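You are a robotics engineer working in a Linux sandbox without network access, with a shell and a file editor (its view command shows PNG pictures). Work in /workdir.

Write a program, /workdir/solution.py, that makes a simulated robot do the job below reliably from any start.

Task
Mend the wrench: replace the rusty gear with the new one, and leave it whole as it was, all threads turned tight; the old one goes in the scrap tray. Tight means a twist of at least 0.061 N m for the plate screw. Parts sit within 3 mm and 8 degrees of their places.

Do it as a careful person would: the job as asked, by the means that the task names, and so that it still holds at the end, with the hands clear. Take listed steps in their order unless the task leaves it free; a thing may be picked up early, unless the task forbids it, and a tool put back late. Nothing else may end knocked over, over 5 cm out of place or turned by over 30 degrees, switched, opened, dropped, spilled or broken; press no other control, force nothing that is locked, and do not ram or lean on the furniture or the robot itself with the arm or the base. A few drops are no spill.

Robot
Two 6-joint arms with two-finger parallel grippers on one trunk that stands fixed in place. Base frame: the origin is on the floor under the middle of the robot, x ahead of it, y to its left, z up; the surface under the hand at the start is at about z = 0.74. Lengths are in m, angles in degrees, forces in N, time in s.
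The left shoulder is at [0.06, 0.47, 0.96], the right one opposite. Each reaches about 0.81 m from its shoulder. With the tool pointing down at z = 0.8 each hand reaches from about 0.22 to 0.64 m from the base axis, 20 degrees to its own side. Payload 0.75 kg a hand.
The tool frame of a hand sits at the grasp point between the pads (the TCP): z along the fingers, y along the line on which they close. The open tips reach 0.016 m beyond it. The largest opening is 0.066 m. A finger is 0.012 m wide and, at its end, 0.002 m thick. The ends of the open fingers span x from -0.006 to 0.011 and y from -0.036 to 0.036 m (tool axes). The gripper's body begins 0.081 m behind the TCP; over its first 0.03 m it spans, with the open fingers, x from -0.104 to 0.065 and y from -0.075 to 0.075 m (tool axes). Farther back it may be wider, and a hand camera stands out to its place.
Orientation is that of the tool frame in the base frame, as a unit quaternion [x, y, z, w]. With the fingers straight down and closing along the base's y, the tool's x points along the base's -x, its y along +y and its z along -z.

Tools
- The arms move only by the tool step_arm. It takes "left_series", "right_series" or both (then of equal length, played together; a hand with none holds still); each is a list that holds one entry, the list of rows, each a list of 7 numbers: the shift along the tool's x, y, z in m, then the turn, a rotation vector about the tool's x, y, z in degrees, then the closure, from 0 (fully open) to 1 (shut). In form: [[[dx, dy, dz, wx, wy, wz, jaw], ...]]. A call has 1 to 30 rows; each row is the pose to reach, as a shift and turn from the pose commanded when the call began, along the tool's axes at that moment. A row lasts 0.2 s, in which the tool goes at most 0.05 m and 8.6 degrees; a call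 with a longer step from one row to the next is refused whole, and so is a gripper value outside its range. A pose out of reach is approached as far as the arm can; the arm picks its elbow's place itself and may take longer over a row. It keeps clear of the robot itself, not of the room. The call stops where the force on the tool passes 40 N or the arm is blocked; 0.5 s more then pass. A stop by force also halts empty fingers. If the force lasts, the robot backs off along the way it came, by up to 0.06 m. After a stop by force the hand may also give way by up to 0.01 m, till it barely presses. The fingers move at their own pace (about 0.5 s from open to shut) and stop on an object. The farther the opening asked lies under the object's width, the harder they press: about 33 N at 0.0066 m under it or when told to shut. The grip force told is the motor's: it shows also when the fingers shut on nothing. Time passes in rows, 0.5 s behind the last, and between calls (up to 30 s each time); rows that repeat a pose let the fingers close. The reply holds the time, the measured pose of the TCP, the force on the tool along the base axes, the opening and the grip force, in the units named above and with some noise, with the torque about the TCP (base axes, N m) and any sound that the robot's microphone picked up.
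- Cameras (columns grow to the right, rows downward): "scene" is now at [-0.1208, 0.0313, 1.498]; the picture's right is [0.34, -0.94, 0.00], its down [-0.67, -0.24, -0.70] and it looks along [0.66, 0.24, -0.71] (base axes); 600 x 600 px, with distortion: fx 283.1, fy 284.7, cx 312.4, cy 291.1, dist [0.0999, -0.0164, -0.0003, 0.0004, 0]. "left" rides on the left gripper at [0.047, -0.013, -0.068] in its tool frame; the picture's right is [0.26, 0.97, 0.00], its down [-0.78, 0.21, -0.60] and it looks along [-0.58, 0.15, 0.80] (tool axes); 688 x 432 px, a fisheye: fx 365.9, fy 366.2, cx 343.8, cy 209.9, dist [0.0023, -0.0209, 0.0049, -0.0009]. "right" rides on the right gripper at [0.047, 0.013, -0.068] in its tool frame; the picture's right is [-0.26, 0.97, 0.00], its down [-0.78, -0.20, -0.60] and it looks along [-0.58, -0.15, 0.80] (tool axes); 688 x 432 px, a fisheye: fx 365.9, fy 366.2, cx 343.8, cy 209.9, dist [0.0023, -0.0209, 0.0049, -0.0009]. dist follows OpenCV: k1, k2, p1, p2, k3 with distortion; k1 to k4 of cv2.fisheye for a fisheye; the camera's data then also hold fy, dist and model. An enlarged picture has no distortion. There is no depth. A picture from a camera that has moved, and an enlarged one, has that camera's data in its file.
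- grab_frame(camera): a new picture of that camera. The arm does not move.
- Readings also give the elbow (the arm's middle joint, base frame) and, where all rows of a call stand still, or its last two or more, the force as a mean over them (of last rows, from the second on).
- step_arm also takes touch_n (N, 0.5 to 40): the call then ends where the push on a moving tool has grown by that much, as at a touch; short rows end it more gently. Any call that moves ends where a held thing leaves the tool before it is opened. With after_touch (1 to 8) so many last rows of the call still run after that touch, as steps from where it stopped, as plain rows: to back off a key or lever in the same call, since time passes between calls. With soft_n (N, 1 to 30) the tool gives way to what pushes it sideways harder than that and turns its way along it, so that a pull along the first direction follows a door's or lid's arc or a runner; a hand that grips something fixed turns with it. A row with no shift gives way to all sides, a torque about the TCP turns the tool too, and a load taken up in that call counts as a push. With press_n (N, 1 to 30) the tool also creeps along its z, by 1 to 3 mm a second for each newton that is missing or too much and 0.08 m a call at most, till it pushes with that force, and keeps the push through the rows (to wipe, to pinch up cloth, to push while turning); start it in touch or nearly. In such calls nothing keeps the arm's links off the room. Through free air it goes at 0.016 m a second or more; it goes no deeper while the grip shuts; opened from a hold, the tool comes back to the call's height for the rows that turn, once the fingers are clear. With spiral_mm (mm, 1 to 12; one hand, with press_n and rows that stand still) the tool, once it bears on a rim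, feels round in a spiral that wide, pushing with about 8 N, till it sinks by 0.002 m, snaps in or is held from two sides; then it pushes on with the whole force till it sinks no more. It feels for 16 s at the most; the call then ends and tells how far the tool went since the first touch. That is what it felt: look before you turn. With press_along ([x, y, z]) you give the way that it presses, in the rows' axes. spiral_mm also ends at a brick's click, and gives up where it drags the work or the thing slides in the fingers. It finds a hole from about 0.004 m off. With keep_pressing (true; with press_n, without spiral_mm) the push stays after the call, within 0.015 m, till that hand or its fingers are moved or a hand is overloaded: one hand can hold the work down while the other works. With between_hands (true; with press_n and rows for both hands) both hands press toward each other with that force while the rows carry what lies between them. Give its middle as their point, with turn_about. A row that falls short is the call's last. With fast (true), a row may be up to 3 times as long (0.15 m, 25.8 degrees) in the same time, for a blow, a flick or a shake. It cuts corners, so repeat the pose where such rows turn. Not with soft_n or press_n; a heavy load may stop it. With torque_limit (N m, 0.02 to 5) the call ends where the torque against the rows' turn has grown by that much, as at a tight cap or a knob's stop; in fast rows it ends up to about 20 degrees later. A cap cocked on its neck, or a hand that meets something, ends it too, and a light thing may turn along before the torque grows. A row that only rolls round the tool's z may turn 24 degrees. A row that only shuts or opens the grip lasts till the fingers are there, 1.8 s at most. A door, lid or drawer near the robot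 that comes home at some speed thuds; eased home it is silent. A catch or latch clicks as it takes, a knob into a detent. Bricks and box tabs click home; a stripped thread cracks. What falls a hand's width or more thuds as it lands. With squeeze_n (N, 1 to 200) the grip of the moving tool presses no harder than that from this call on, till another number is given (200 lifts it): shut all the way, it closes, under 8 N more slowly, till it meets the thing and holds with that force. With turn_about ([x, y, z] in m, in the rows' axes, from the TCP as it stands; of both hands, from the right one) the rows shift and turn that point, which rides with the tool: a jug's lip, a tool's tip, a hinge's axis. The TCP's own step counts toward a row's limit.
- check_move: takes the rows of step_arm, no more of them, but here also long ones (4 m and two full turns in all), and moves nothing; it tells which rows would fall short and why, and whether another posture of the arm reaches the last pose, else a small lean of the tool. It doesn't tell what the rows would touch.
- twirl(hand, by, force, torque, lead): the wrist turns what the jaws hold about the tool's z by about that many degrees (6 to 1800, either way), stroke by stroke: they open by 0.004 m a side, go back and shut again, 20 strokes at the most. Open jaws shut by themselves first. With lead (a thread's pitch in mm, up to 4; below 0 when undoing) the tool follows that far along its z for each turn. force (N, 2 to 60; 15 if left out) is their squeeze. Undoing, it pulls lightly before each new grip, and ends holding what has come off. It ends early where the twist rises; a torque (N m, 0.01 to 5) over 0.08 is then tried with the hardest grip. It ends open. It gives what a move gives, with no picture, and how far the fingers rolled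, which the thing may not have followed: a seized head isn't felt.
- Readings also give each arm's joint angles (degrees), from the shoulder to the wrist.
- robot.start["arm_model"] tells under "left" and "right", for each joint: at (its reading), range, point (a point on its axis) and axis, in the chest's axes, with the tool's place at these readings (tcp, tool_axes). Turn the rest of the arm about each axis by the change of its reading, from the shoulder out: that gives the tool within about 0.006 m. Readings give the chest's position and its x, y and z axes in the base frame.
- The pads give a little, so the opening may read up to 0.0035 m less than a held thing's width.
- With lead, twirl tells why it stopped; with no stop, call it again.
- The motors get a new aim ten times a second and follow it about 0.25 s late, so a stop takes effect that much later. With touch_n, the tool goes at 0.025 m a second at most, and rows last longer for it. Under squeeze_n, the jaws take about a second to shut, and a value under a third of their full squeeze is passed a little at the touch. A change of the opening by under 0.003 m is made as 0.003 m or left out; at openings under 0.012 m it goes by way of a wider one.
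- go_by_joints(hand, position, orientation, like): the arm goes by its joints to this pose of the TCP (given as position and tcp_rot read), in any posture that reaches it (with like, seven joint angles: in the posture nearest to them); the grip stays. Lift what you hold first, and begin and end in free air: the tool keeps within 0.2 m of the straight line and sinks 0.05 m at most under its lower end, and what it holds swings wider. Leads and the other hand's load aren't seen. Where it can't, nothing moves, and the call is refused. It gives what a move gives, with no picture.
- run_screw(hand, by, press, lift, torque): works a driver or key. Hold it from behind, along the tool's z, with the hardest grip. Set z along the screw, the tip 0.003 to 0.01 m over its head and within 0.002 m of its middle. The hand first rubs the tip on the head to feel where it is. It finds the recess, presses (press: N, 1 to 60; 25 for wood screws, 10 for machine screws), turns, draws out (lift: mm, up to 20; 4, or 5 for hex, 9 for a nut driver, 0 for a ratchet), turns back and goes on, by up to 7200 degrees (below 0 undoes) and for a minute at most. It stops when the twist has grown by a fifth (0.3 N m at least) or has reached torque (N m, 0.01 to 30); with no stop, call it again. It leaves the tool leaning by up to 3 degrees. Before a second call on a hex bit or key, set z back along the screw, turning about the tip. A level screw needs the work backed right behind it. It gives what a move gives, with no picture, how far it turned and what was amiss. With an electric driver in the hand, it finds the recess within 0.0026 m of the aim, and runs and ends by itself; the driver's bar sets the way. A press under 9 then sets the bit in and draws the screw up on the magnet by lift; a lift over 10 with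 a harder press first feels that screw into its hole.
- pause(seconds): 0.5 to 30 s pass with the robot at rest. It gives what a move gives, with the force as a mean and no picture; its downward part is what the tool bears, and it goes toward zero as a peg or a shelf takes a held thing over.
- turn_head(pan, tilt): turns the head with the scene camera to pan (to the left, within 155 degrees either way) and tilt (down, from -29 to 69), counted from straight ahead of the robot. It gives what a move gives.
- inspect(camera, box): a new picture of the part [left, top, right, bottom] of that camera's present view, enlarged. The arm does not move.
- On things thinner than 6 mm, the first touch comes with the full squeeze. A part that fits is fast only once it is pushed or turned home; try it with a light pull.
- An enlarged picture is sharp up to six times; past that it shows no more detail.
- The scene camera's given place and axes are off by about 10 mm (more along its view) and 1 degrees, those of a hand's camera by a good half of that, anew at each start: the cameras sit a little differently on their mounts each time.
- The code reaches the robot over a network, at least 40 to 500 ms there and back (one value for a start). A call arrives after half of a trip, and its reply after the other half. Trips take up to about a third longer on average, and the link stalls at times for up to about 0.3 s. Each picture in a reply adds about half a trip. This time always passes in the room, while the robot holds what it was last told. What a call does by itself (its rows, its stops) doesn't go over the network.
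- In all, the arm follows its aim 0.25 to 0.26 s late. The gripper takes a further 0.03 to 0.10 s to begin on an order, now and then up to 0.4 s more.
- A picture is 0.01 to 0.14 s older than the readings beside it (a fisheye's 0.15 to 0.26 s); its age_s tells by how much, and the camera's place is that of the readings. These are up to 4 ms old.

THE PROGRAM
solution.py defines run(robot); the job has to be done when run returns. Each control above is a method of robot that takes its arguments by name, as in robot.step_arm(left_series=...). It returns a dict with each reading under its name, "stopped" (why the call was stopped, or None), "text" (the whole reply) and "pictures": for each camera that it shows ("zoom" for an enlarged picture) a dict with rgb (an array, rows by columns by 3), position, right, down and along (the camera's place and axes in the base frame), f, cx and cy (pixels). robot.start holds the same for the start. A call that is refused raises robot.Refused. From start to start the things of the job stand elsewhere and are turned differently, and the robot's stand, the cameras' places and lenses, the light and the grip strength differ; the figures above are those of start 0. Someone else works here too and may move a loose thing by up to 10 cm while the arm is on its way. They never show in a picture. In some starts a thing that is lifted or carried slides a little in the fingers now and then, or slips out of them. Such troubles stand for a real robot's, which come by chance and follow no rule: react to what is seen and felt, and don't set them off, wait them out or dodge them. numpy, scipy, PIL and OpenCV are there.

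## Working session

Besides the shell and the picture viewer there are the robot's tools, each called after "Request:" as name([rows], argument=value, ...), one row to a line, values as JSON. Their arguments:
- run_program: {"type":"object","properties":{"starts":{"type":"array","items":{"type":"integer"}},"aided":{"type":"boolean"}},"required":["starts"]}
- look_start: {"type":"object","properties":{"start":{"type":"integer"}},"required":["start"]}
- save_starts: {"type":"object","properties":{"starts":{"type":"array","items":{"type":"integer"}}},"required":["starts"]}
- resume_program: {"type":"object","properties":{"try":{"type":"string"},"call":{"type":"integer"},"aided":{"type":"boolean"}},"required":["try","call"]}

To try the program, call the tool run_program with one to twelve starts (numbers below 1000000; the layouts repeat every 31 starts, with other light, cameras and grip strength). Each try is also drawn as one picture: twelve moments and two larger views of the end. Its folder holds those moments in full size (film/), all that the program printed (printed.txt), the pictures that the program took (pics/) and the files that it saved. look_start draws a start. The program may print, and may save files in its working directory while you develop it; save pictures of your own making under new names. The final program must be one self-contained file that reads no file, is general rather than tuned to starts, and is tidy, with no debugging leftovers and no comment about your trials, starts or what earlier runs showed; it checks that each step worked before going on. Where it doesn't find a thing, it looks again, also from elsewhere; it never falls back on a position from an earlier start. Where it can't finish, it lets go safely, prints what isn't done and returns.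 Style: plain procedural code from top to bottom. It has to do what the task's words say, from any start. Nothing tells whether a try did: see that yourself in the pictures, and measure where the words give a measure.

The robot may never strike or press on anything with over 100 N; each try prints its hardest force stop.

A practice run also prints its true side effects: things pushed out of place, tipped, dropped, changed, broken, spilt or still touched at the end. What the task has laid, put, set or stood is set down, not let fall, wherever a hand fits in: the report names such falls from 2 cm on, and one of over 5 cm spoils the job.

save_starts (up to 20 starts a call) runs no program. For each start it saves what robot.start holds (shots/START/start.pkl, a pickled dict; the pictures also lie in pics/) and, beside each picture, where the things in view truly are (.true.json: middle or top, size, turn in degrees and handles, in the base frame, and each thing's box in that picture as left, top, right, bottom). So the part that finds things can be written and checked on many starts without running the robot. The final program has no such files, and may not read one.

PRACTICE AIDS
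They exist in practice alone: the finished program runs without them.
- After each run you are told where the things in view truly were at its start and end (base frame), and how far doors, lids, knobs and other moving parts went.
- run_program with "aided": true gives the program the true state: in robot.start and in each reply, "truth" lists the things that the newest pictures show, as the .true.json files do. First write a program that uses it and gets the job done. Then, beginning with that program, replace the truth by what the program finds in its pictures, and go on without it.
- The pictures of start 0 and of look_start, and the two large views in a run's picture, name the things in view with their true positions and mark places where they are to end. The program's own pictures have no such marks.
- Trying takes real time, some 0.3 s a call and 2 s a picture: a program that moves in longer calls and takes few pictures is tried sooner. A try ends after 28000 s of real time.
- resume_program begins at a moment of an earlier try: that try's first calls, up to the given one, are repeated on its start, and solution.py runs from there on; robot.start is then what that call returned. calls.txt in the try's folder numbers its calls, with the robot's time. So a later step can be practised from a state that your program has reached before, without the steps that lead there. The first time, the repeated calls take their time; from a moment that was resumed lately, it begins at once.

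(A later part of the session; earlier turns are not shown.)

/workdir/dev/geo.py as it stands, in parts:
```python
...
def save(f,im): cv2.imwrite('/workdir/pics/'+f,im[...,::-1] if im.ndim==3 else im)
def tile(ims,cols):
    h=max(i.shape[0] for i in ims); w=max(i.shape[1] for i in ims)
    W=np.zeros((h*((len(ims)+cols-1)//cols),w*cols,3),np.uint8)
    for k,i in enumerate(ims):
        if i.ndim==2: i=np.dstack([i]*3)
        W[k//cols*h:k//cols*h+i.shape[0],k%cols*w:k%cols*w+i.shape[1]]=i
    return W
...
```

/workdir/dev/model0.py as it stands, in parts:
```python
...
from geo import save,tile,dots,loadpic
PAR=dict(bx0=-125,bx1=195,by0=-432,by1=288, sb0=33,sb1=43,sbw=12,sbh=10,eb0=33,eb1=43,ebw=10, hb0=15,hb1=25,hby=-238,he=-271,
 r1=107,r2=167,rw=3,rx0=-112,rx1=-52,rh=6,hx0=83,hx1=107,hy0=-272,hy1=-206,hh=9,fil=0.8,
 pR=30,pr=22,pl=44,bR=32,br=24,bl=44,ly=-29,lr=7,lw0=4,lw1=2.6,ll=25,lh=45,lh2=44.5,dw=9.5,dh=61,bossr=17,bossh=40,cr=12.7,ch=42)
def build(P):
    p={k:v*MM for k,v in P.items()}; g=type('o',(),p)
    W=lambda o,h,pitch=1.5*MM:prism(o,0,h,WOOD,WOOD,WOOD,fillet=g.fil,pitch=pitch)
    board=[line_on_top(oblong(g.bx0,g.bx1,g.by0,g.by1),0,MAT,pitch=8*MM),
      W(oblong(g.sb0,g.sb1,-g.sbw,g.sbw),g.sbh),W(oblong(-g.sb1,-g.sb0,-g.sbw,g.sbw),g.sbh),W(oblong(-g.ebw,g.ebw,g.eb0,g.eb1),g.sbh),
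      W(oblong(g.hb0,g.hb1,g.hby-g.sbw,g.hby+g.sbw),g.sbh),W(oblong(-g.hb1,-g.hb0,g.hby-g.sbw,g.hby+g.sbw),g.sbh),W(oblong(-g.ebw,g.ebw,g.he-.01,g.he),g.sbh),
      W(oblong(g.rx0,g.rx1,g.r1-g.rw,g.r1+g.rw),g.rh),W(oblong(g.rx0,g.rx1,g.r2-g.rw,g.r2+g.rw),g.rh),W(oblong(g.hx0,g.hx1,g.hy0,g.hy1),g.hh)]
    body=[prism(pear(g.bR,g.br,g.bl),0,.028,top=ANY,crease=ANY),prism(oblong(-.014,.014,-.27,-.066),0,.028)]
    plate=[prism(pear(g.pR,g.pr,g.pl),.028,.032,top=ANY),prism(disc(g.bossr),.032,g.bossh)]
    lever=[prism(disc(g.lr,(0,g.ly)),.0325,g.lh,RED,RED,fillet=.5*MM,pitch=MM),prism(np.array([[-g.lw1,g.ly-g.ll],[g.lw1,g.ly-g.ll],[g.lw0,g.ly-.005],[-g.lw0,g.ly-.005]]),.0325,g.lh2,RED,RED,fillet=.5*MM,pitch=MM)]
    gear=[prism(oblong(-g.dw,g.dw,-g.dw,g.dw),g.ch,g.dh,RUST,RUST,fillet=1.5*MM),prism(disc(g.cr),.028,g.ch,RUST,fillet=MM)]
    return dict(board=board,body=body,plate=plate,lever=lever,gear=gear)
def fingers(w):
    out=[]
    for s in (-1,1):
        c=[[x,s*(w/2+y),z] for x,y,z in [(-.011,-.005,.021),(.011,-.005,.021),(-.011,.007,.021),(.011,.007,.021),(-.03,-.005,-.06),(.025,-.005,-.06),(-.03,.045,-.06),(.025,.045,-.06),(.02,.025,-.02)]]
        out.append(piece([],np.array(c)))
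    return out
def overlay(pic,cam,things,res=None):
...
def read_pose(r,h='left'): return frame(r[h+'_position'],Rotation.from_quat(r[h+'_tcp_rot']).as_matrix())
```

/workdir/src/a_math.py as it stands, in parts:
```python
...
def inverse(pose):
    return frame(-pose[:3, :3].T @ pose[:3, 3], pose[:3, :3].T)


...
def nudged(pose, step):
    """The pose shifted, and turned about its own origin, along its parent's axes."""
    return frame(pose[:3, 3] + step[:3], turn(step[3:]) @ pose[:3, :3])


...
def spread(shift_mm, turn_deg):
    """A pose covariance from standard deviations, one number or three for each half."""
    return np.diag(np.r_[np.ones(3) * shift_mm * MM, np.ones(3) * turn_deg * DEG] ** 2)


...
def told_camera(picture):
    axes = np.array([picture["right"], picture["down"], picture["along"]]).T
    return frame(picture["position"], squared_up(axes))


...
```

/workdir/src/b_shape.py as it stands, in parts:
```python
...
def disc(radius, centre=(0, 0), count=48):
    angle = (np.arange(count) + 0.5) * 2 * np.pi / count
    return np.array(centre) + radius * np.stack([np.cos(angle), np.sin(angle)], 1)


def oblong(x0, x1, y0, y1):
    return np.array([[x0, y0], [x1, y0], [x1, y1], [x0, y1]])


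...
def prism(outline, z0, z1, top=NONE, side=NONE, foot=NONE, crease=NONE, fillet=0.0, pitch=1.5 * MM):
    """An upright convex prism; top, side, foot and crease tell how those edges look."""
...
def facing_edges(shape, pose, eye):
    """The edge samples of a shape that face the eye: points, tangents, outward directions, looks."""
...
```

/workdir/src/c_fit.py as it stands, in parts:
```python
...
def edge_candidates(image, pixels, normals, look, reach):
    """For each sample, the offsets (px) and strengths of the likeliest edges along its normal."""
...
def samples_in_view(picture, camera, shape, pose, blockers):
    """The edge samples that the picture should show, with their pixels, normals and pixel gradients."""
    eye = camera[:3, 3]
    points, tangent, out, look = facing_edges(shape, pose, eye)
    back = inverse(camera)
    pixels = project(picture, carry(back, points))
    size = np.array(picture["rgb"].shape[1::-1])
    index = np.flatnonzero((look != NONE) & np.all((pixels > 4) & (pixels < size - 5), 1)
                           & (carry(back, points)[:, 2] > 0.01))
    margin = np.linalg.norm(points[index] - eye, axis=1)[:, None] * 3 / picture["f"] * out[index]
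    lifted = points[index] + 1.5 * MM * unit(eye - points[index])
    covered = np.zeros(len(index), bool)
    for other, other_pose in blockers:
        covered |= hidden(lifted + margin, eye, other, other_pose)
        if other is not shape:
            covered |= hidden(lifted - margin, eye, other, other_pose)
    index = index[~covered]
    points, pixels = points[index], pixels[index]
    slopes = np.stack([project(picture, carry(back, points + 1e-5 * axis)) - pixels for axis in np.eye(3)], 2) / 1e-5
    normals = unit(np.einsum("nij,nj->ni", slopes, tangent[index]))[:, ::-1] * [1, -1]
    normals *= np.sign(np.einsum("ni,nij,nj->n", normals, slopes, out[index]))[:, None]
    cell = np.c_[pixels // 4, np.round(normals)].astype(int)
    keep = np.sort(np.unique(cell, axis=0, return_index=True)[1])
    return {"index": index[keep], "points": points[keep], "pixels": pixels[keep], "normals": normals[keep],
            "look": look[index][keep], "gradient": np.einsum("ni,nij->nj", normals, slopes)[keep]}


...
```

View /workdir/pics/m.png

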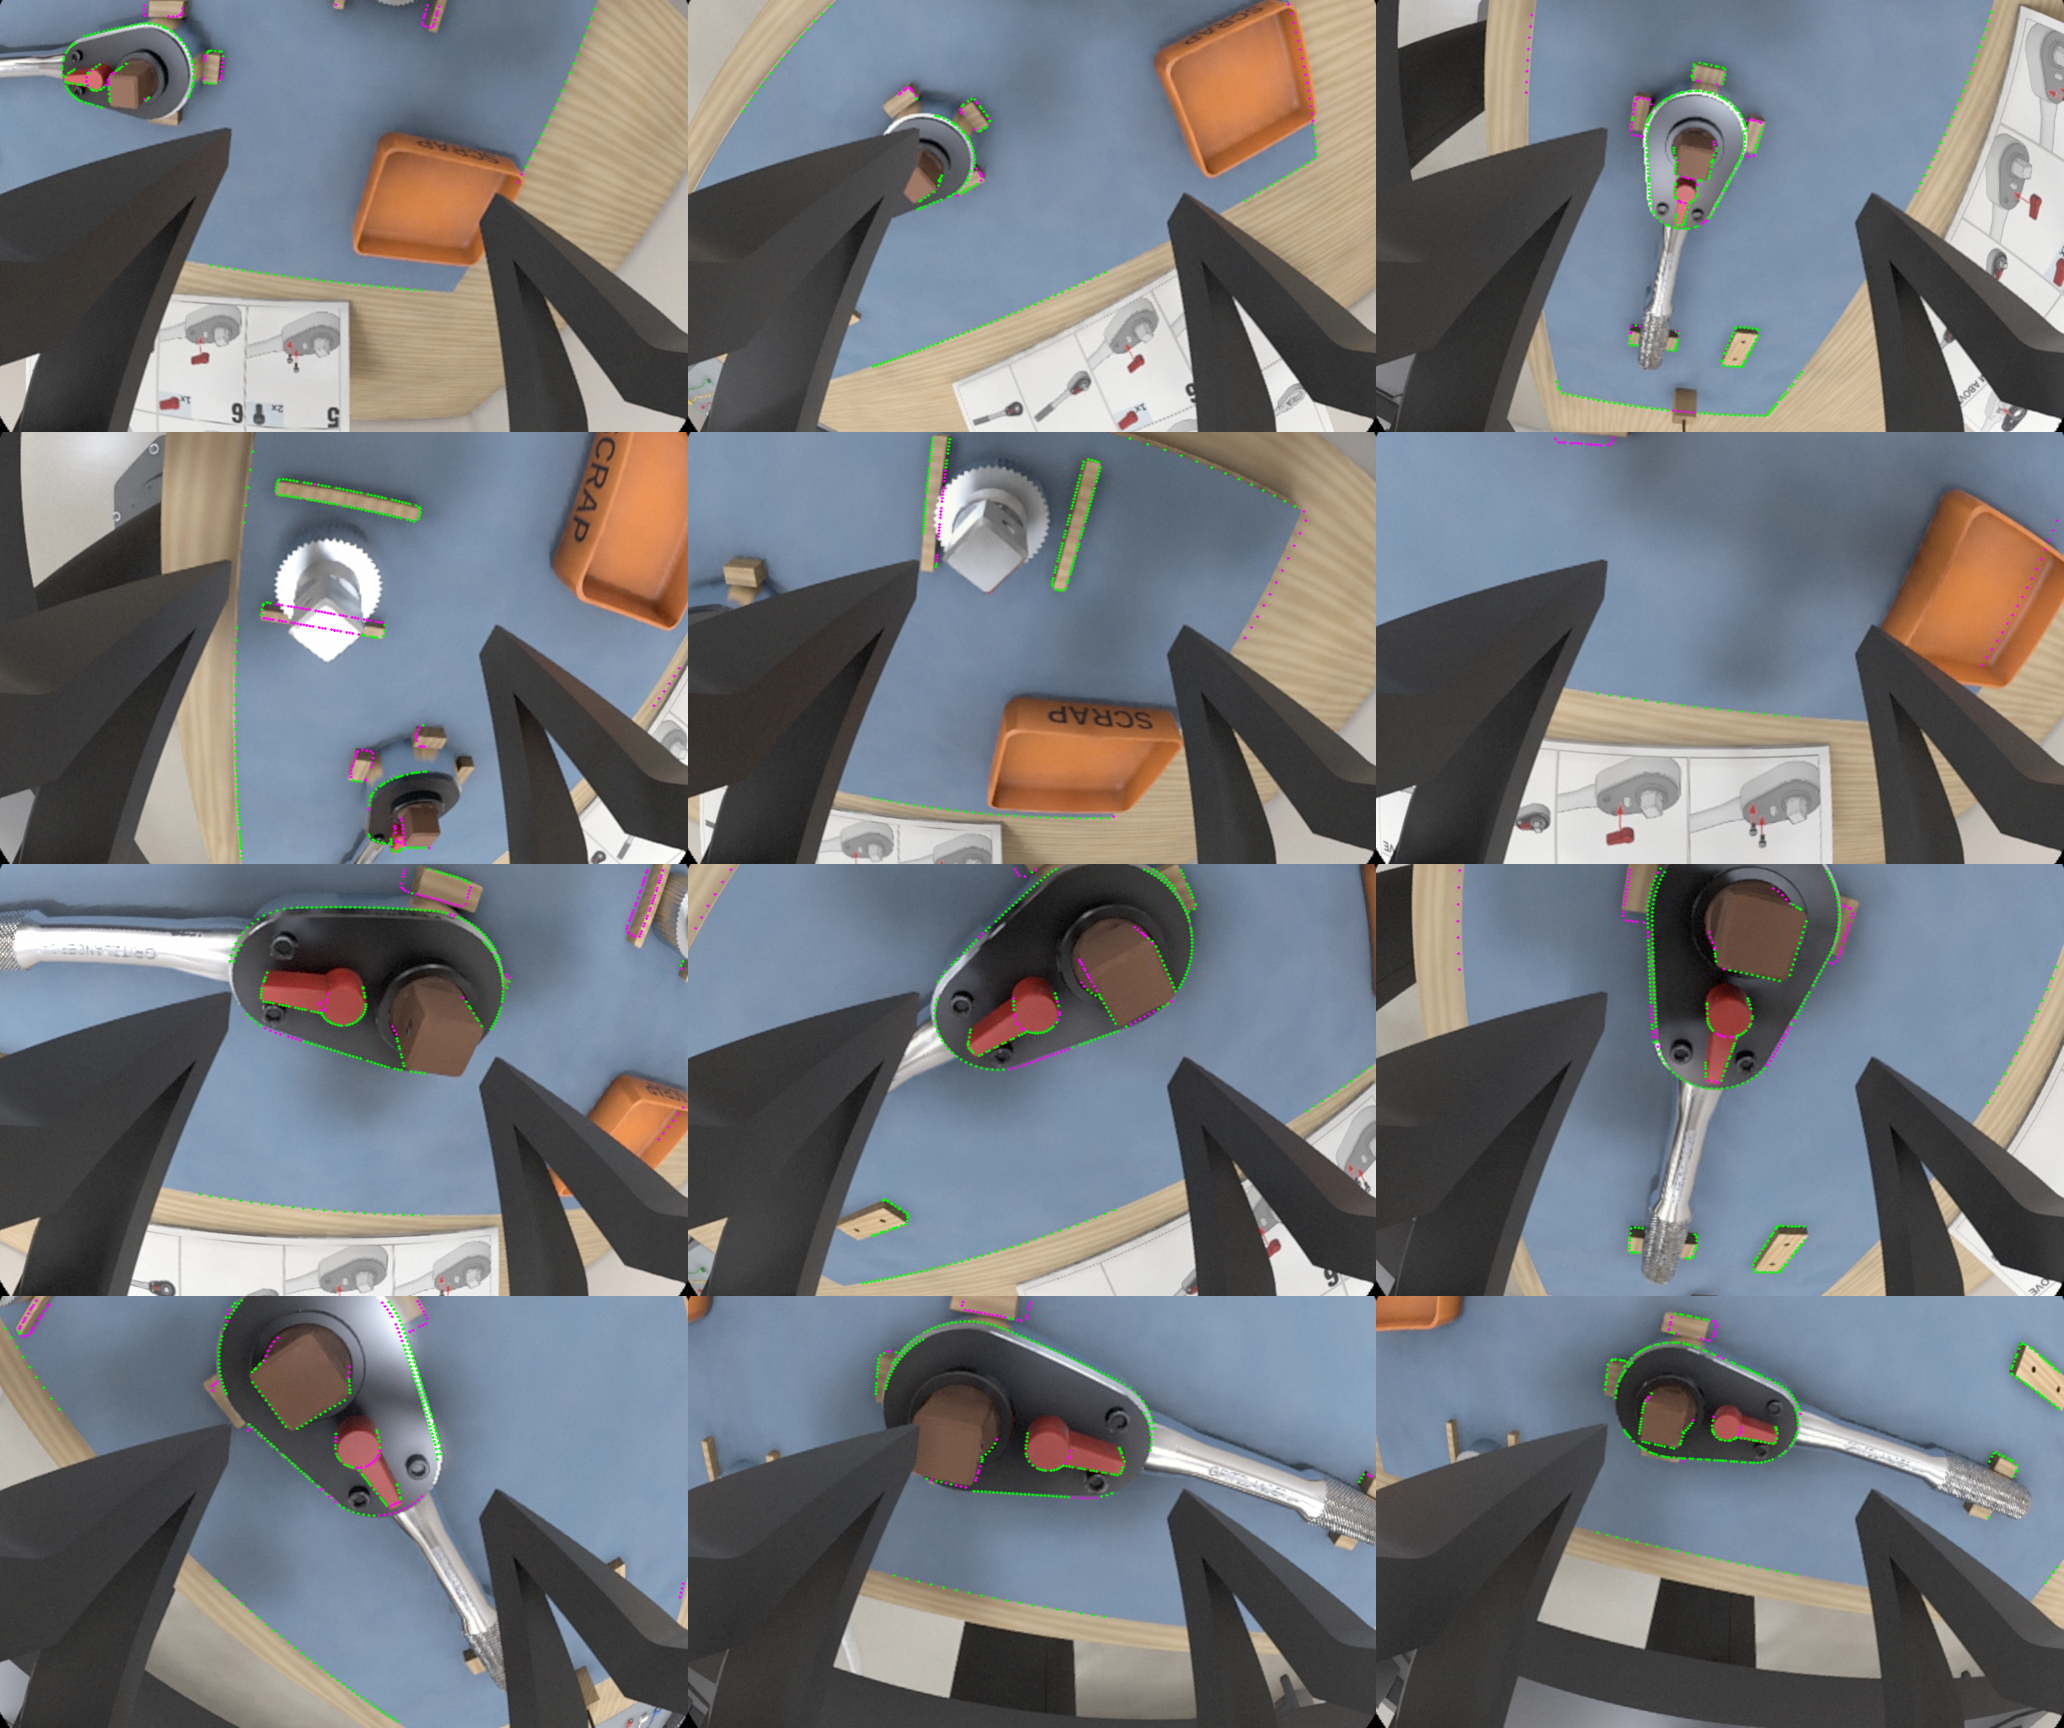

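```bash
cd /workdir/dev; cat > ba.py <<'EOF'
from model0 import *
def bundle(V,PAR,build,free,things_of,widths=(5,4,3,2,1.5,1.2,1,1),intr=True,extra=None,psig=3.):
    starts=sorted({(v['s'],v['g'][0]['cam']) for v in V})
    K={s:np.zeros(4) for s in starts}; P0=dict(PAR)
    n=len(free); nk=4*len(starts); N=n+nk+6*len(V)
    def tweak(pic,k):
        p=dict(pic)
        if 'dist' in p:
            p['f']*=1+k[0]/100; p['fy']*=1+k[0]/100; p['cx']+=k[1]; p['cy']+=k[2]
        else: p['f']*=1+k[3]/100
        return p
    for width in widths:
        sh=build(PAR); dE={}
        for j,k in enumerate(free):
            s2=build({**PAR,k:PAR[k]+1e-4})
            for name in sh:
                a=np.vstack([p['edges'] for p in sh[name]]); b=np.vstack([p['edges'] for p in s2[name]])
                if a.shape!=b.shape: print('shape change',k); continue
                if len(a) and np.abs(a-b).max()>1e-13: dE[j,name]=((b-a)[:,:3]/1e-4,(b-a)[:,12]/1e-4)
        H=np.zeros((N,N)); B=np.zeros(N); tot=0; good=0; rs={}
        for vi,v in enumerate(V):
            th=things_of(v,sh); cam=v['cam']; key=(v['s'],v['g'][0]['cam']); ki=starts.index(key)
            poses={nm:cam@t['pose'] if t.get('rides') else t['pose'] for nm,t in th.items()}
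            bl=[(t['shape'],poses[nm]) for nm,t in th.items()]
            cols=np.r_[np.arange(n),n+4*ki+np.arange(4),n+nk+6*vi+np.arange(6)]
            for l in v['g']:
                pic=tweak(l['pic'],K[key]); im=pic['rgb'].astype(np.float32)
                for name,t in th.items():
                    s=samples_in_view(pic,cam,t['shape'],poses[name],bl)
                    if not len(s['points']): continue
                    w=width*max(1,pic['f']/1000)
                    o,st=edge_candidates(im,s['pixels'],s['normals'],s['look'],int(3*w)+1)
                    wt=st*np.exp(-.5*(o/w)**2); wt/=wt.sum(1,keepdims=True)+.25; wt/=max(1,pic['f']/1000)**2
                    g=s['gradient']; Jm=np.zeros((len(g),n+10))
                    out=facing_edges(t['shape'],poses[name],cam[:3,3])[2][s['index']]
                    for j in range(n):
                        if (j,t.get('model',name)) in dE:
                            dp,df=dE[j,t.get('model',name)]; Jm[:,j]=np.sum(g*(dp[s['index']]@poses[name][:3,:3].T+df[s['index'],None]*out),1)
                    rad=np.sum((s['pixels']-[pic['cx'],pic['cy']])*s['normals'],1)/100
                    if intr:
                        if 'dist' in pic: Jm[:,n]=rad; Jm[:,n+1:n+3]=s['normals']
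                        else: Jm[:,n+3]=rad
                    Jm[:,n+4:]=-np.hstack([g*MM,np.cross(s['points']-cam[:3,3],g)*DEG])
                    H[np.ix_(cols,cols)]+=Jm.T@(Jm*wt.sum(1)[:,None]); B[cols]+=Jm.T@(wt*o).sum(1)
                    a=rs.setdefault(name,np.zeros(4)); a+=[(wt*o*o).sum(),wt.sum(),((st*np.exp(-.5*(o/w)**2)).max(1)>.2).sum(),len(o)]
        for j,k in enumerate(free): H[j,j]+=1/psig**2; B[j]+=(P0[k]-PAR[k])/psig**2
        if extra:
            for coef,val,sig in extra:
                a=np.zeros(N)
                for k,c in coef.items(): a[free.index(k)]=c
                H+=np.outer(a,a)/sig**2; B+=a*(val-sum(c*PAR[k] for k,c in coef.items()))/sig**2
        H[np.arange(n,N),np.arange(n,N)]+=.3
        d=np.linalg.solve(H,B)*(1.4 if width>1 else 1)
        for j,k in enumerate(free): PAR[k]+=d[j]
        for i,s in enumerate(starts): K[s]+=d[n+4*i:n+4*i+4]
        for vi,v in enumerate(V): v['cam']=nudged(v['cam'],d[n+nk+6*vi:][:6]*np.repeat([MM,DEG],3))
        print(width,{k:(float(np.sqrt(a[0]/a[1]).round(2)),float((a[2]/a[3]).round(2))) for k,a in rs.items()},flush=True)
    sd=np.sqrt(np.diag(np.linalg.inv(H)))
    print(' '.join('%s=%.2f(%.2f)'%(k,PAR[k],sd[j]) for j,k in enumerate(free)))
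    if intr:
        for s in starts: print(s,K[s])
    for vi,v in enumerate(V): i=n+nk+6*vi; v['H']=H[i:i+6,i:i+6]
    return PAR
def things_of(v,sh):
    th={n:dict(shape=x,pose=v['W'],doubt=spread(0,0)) for n,x in sh.items()}
    g=v['g']
    if g[0]['cam']=='left': th['fingers']=dict(shape=fingers(.066),pose=inverse(told_camera(g[0]['pic']))@read_pose(g[0]['read']),doubt=spread(0,0),rides=True)
    return th
if __name__=='__main__':
    V=pickle.load(open('V.pkl','rb'))
    free=[k for k in PAR if k not in('bossr','bossh')]
    bundle(V,PAR,build,free,things_of,widths=(8,6,5,4,3,2,1.5,1.2,1,1),extra=[({'by1':1,'by0':-1},720,.3),({'pR':1},30,.02)])
    pickle.dump((V,PAR),open('V2.pkl','wb'))
    sh=build(PAR)
    save('m.png',tile([overlay(V[i]['g'][j]['pic'],V[i]['cam'],things_of(V[i],sh)) for i,j in ((7,1),(9,1),(11,1),(26,2),(28,2),(19,3))],3))
EOF
sed -i 's/.0325,g.lh,RED,RED,/.0325,g.lh,RED,RED,NONE,/' model0.py; time python3 ba.py
```

```text
8 {'board': (3.22, 0.88), 'body': (5.91, 1.0), 'plate': (4.5, 1.0), 'lever': (2.71, 0.89), 'gear': (2.94, 0.96)}
6 {'board': (2.37, 0.89), 'body': (5.76, 0.99), 'plate': (3.39, 1.0), 'lever': (2.23, 0.87), 'gear': (2.16, 0.97)}
5 {'board': (1.88, 0.87), 'body': (5.59, 0.98), 'plate': (2.91, 1.0), 'lever': (1.78, 0.87), 'gear': (1.96, 0.95)}
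4 {'board': (1.38, 0.88), 'body': (4.72, 0.94), 'plate': (2.42, 1.0), 'lever': (1.46, 0.87), 'gear': (1.69, 0.95)}
3 {'board': (0.97, 0.87), 'body': (3.56, 0.88), 'plate': (1.87, 1.0), 'lever': (1.12, 0.86), 'gear': (1.28, 0.93)}
2 {'board': (0.65, 0.86), 'body': (2.44, 0.74), 'plate': (1.28, 0.99), 'lever': (0.78, 0.85), 'gear': (0.88, 0.91)}
1.5 {'board': (0.48, 0.85), 'body': (1.77, 0.64), 'plate': (0.86, 0.99), 'lever': (0.59, 0.85), 'gear': (0.68, 0.89)}
1.2 {'board': (0.38, 0.85), 'body': (1.34, 0.59), 'plate': (0.57, 0.99), 'lever': (0.47, 0.84), 'gear': (0.57, 0.86)}
1 {'board': (0.34, 0.85), 'body': (1.1, 0.53), 'plate': (0.45, 0.99), 'lever': (0.42, 0.84), 'gear': (0.52, 0.85)}
1 {'board': (0.32, 0.85), 'body': (1.08, 0.57), 'plate': (0.44, 0.99), 'lever': (0.42, 0.83), 'gear': (0.52, 0.85)}
bx0=-123.33(0.05) bx1=193.43(0.10) by0=-430.10(0.20) by1=288.84(0.14) sb0=32.91(0.03) sb1=43.82(0.02) sbw=8.08(0.02) sbh=10.78(0.05) eb0=32.85(0.08) eb1=42.84(0.03) ebw=10.00(0.03) hb0=14.97(2.99) hb1=25.85(0.04) hby=-240.43(0.15) he=-272.48(0.21) r1=110.48(0.05) r2=170.73(0.08) rw=2.96(0.01) rx0=-110.30(0.06) rx1=-50.29(0.05) rh=8.07(0.07) hx0=83.24(0.07) hx1=107.54(0.09) hy0=-271.45(0.20) hy1=-205.97(0.11) hh=8.69(0.12) fil=0.79(0.06) pR=30.08(0.01) pr=21.08(0.01) pl=45.30(0.03) bR=30.30(0.04) br=23.83(0.02) bl=43.07(0.05) ly=-29.41(0.02) lr=7.05(0.01) lw0=3.96(0.02) lw1=2.43(0.01) ll=24.97(0.02) lh=45.10(0.03) lh2=45.41(0.03) dw=9.53(0.01) dh=60.80(0.03) cr=13.63(0.02) ch=40.24(0.13)
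(0, 'left') [-0.0263 -0.284  -0.3656 -0.0125]
(0, 'scene') [-1.3984 -0.0134 -0.0422 -1.2235]
(1, 'left') [-0.0427 -0.2055 -0.2399 -0.0187]
(1, 'scene') [-1.2525  0.0035 -0.0421 -1.1217]
(3, 'left') [ 0.0519 -0.2916 -0.2646  0.1204]
(3, 'scene') [-1.5223 -0.0112 -0.0256 -1.3408]
real	1m31.649s
user	1m30.296s
sys	0m1.487s
```

View /workdir/pics/m.png

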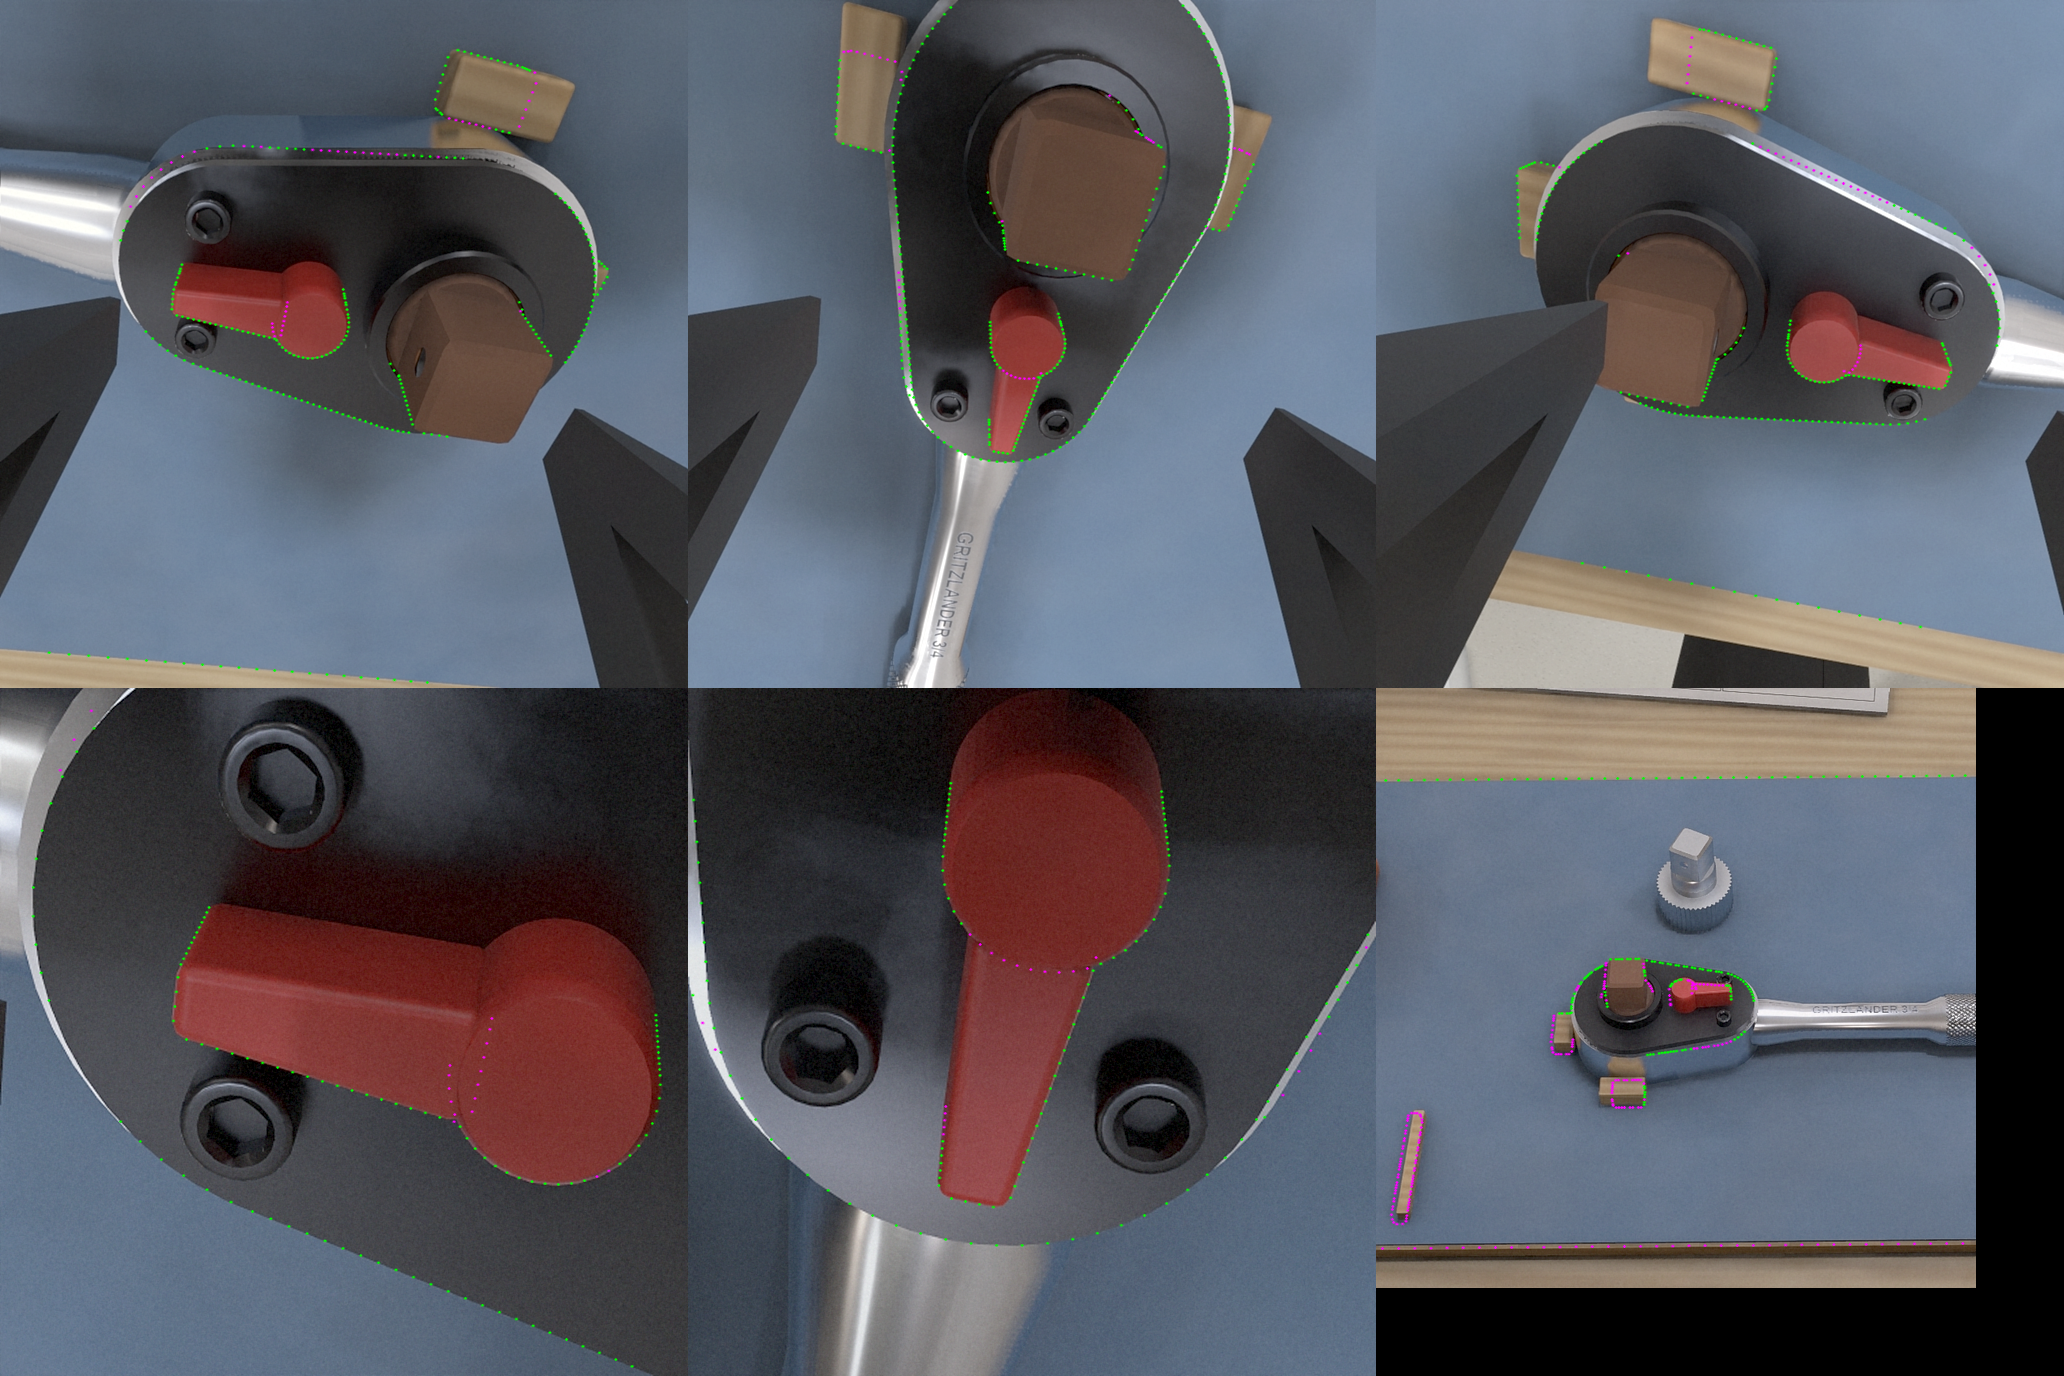

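```bash
cd /workdir/dev; python3 - <<'EOF'
s=open('model0.py').read()
s=s.replace("W(oblong(g.sb0,g.sb1,-g.sbw,g.sbw),g.sbh),W(oblong(-g.sb1,-g.sb0,-g.sbw,g.sbw),g.sbh)","W(oblong(g.sb0,g.sb1,g.sby-g.sbw,g.sby+g.sbw),g.sbh),W(oblong(-g.sb1,-g.sb0,g.sby-g.sbw,g.sby+g.sbw),g.sbh)")
s=s.replace("PAR=dict(","PAR=dict(sby=4,mz=0,sx=12,sy=-50,sr=4.25,sh=37,")
s=s.replace("g.by1),0,MAT","g.by1),g.mz,MAT")
s=s.replace("prism(disc(g.bossr),.032,g.bossh)]","prism(disc(g.bossr),.032,g.bossh,top=ANY)]")
s=s.replace("    return dict(board","    screws=[prism(disc(g.sr,(k*g.sx,g.sy),24),.032,g.sh,DARK,DARK,fillet=.5*MM,pitch=MM) for k in (-1,1)]\n    return dict(screws=screws,board")
open('model0.py','w').write(s)
EOF
cat > t5.py <<'EOF'
from ba import *
V,P=pickle.load(open('V2.pkl','rb'))
for v in V:
    if v['g'][0]['cam']=='scene': print([gap(told_camera(l['pic']),told_camera(v['g'][0]['pic'])) for l in v['g']][1::2])
V=[v for v in V if v['g'][0]['cam']=='left']
PAR.update(P); PAR.update(sbw=12,bR=32,br=23,bl=45.3,hby=-237,bossr=18,sb0=33.5)
free=[k for k in PAR]
bundle(V,PAR,build,free,things_of,widths=(4,3,2,1.5,1.2,1,1),extra=[({'pR':1},30,.002),({'bR':1},32,.002),({'br':1},23,.002)])
pickle.dump((V,PAR),open('V3.pkl','wb'))
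sh=build(PAR)
save('m.png',tile([overlay(V[i]['g'][j]['pic'],V[i]['cam'],things_of(V[i],sh)) for i,j in ((6,1),(44,1),(46,1))],3))
EOF
python3 t5.py
```

```text
[array([0., 0., 0., 0., 0., 0.]), array([0., 0., 0., 0., 0., 0.])]
[array([0., 0., 0., 0., 0., 0.]), array([0., 0., 0., 0., 0., 0.])]
[array([ 0.,  0.,  0.,  0.,  0., -0.]), array([ 0.,  0.,  0.,  0.,  0., -0.])]
4 {'screws': (4.15, 0.9), 'board': (0.68, 0.92), 'body': (3.16, 0.99), 'plate': (2.57, 0.95), 'lever': (1.28, 0.86), 'gear': (1.36, 0.93)}
3 {'screws': (3.2, 0.9), 'board': (0.51, 0.93), 'body': (2.37, 0.99), 'plate': (1.68, 0.97), 'lever': (1.03, 0.86), 'gear': (1.15, 0.93)}
2 {'screws': (2.35, 0.78), 'board': (0.37, 0.92), 'body': (1.32, 0.98), 'plate': (1.09, 0.97), 'lever': (0.7, 0.85), 'gear': (0.83, 0.9)}
1.5 {'screws': (1.74, 0.67), 'board': (0.31, 0.92), 'body': (0.66, 0.97), 'plate': (0.82, 0.96), 'lever': (0.53, 0.85), 'gear': (0.65, 0.88)}
1.2 {'screws': (1.44, 0.58), 'board': (0.3, 0.92), 'body': (0.46, 0.97), 'plate': (0.67, 0.95), 'lever': (0.46, 0.84), 'gear': (0.57, 0.86)}
1 {'screws': (1.22, 0.52), 'board': (0.29, 0.92), 'body': (0.39, 0.96), 'plate': (0.57, 0.94), 'lever': (0.42, 0.83), 'gear': (0.52, 0.85)}
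1 {'screws': (1.21, 0.53), 'board': (0.29, 0.92), 'body': (0.39, 0.96), 'plate': (0.53, 0.95), 'lever': (0.42, 0.83), 'gear': (0.52, 0.85)}
sby=3.99(0.01) mz=-0.15(0.10) sx=11.73(0.01) sy=-49.51(0.01) sr=3.74(0.01) sh=36.23(0.04) bx0=-122.83(0.07) bx1=192.93(0.14) by0=-428.73(0.47) by1=287.79(0.24) sb0=32.68(0.02) sb1=43.62(0.01) sbw=11.99(0.02) sbh=11.03(0.05) eb0=32.75(0.08) eb1=42.70(0.03) ebw=9.99(0.03) hb0=14.97(3.00) hb1=25.52(0.04) hby=-235.43(0.13) he=-272.48(3.00) r1=110.06(0.04) r2=170.06(0.07) rw=2.96(0.01) rx0=-109.88(0.06) rx1=-50.05(0.05) rh=8.14(0.07) hx0=82.91(0.07) hx1=107.09(0.10) hy0=-269.86(0.29) hy1=-204.85(0.11) hh=8.88(0.14) fil=0.93(0.06) pR=30.00(0.00) pr=20.96(0.01) pl=45.10(0.02) bR=32.00(0.00) br=23.00(0.00) bl=45.10(0.02) ly=-29.25(0.01) lr=7.01(0.01) lw0=3.94(0.02) lw1=2.41(0.01) ll=24.85(0.01) lh=45.09(0.03) lh2=45.41(0.03) dw=9.49(0.01) dh=60.72(0.03) bossr=17.00(0.02) bossh=39.78(0.09) cr=13.58(0.02) ch=40.17(0.13)
(0, 'left') [-0.0037 -0.2629 -0.3627  0.0213]
(1, 'left') [-0.0099 -0.2028 -0.2424  0.0285]
(3, 'left') [ 0.0131 -0.2764 -0.2827  0.0635]
```

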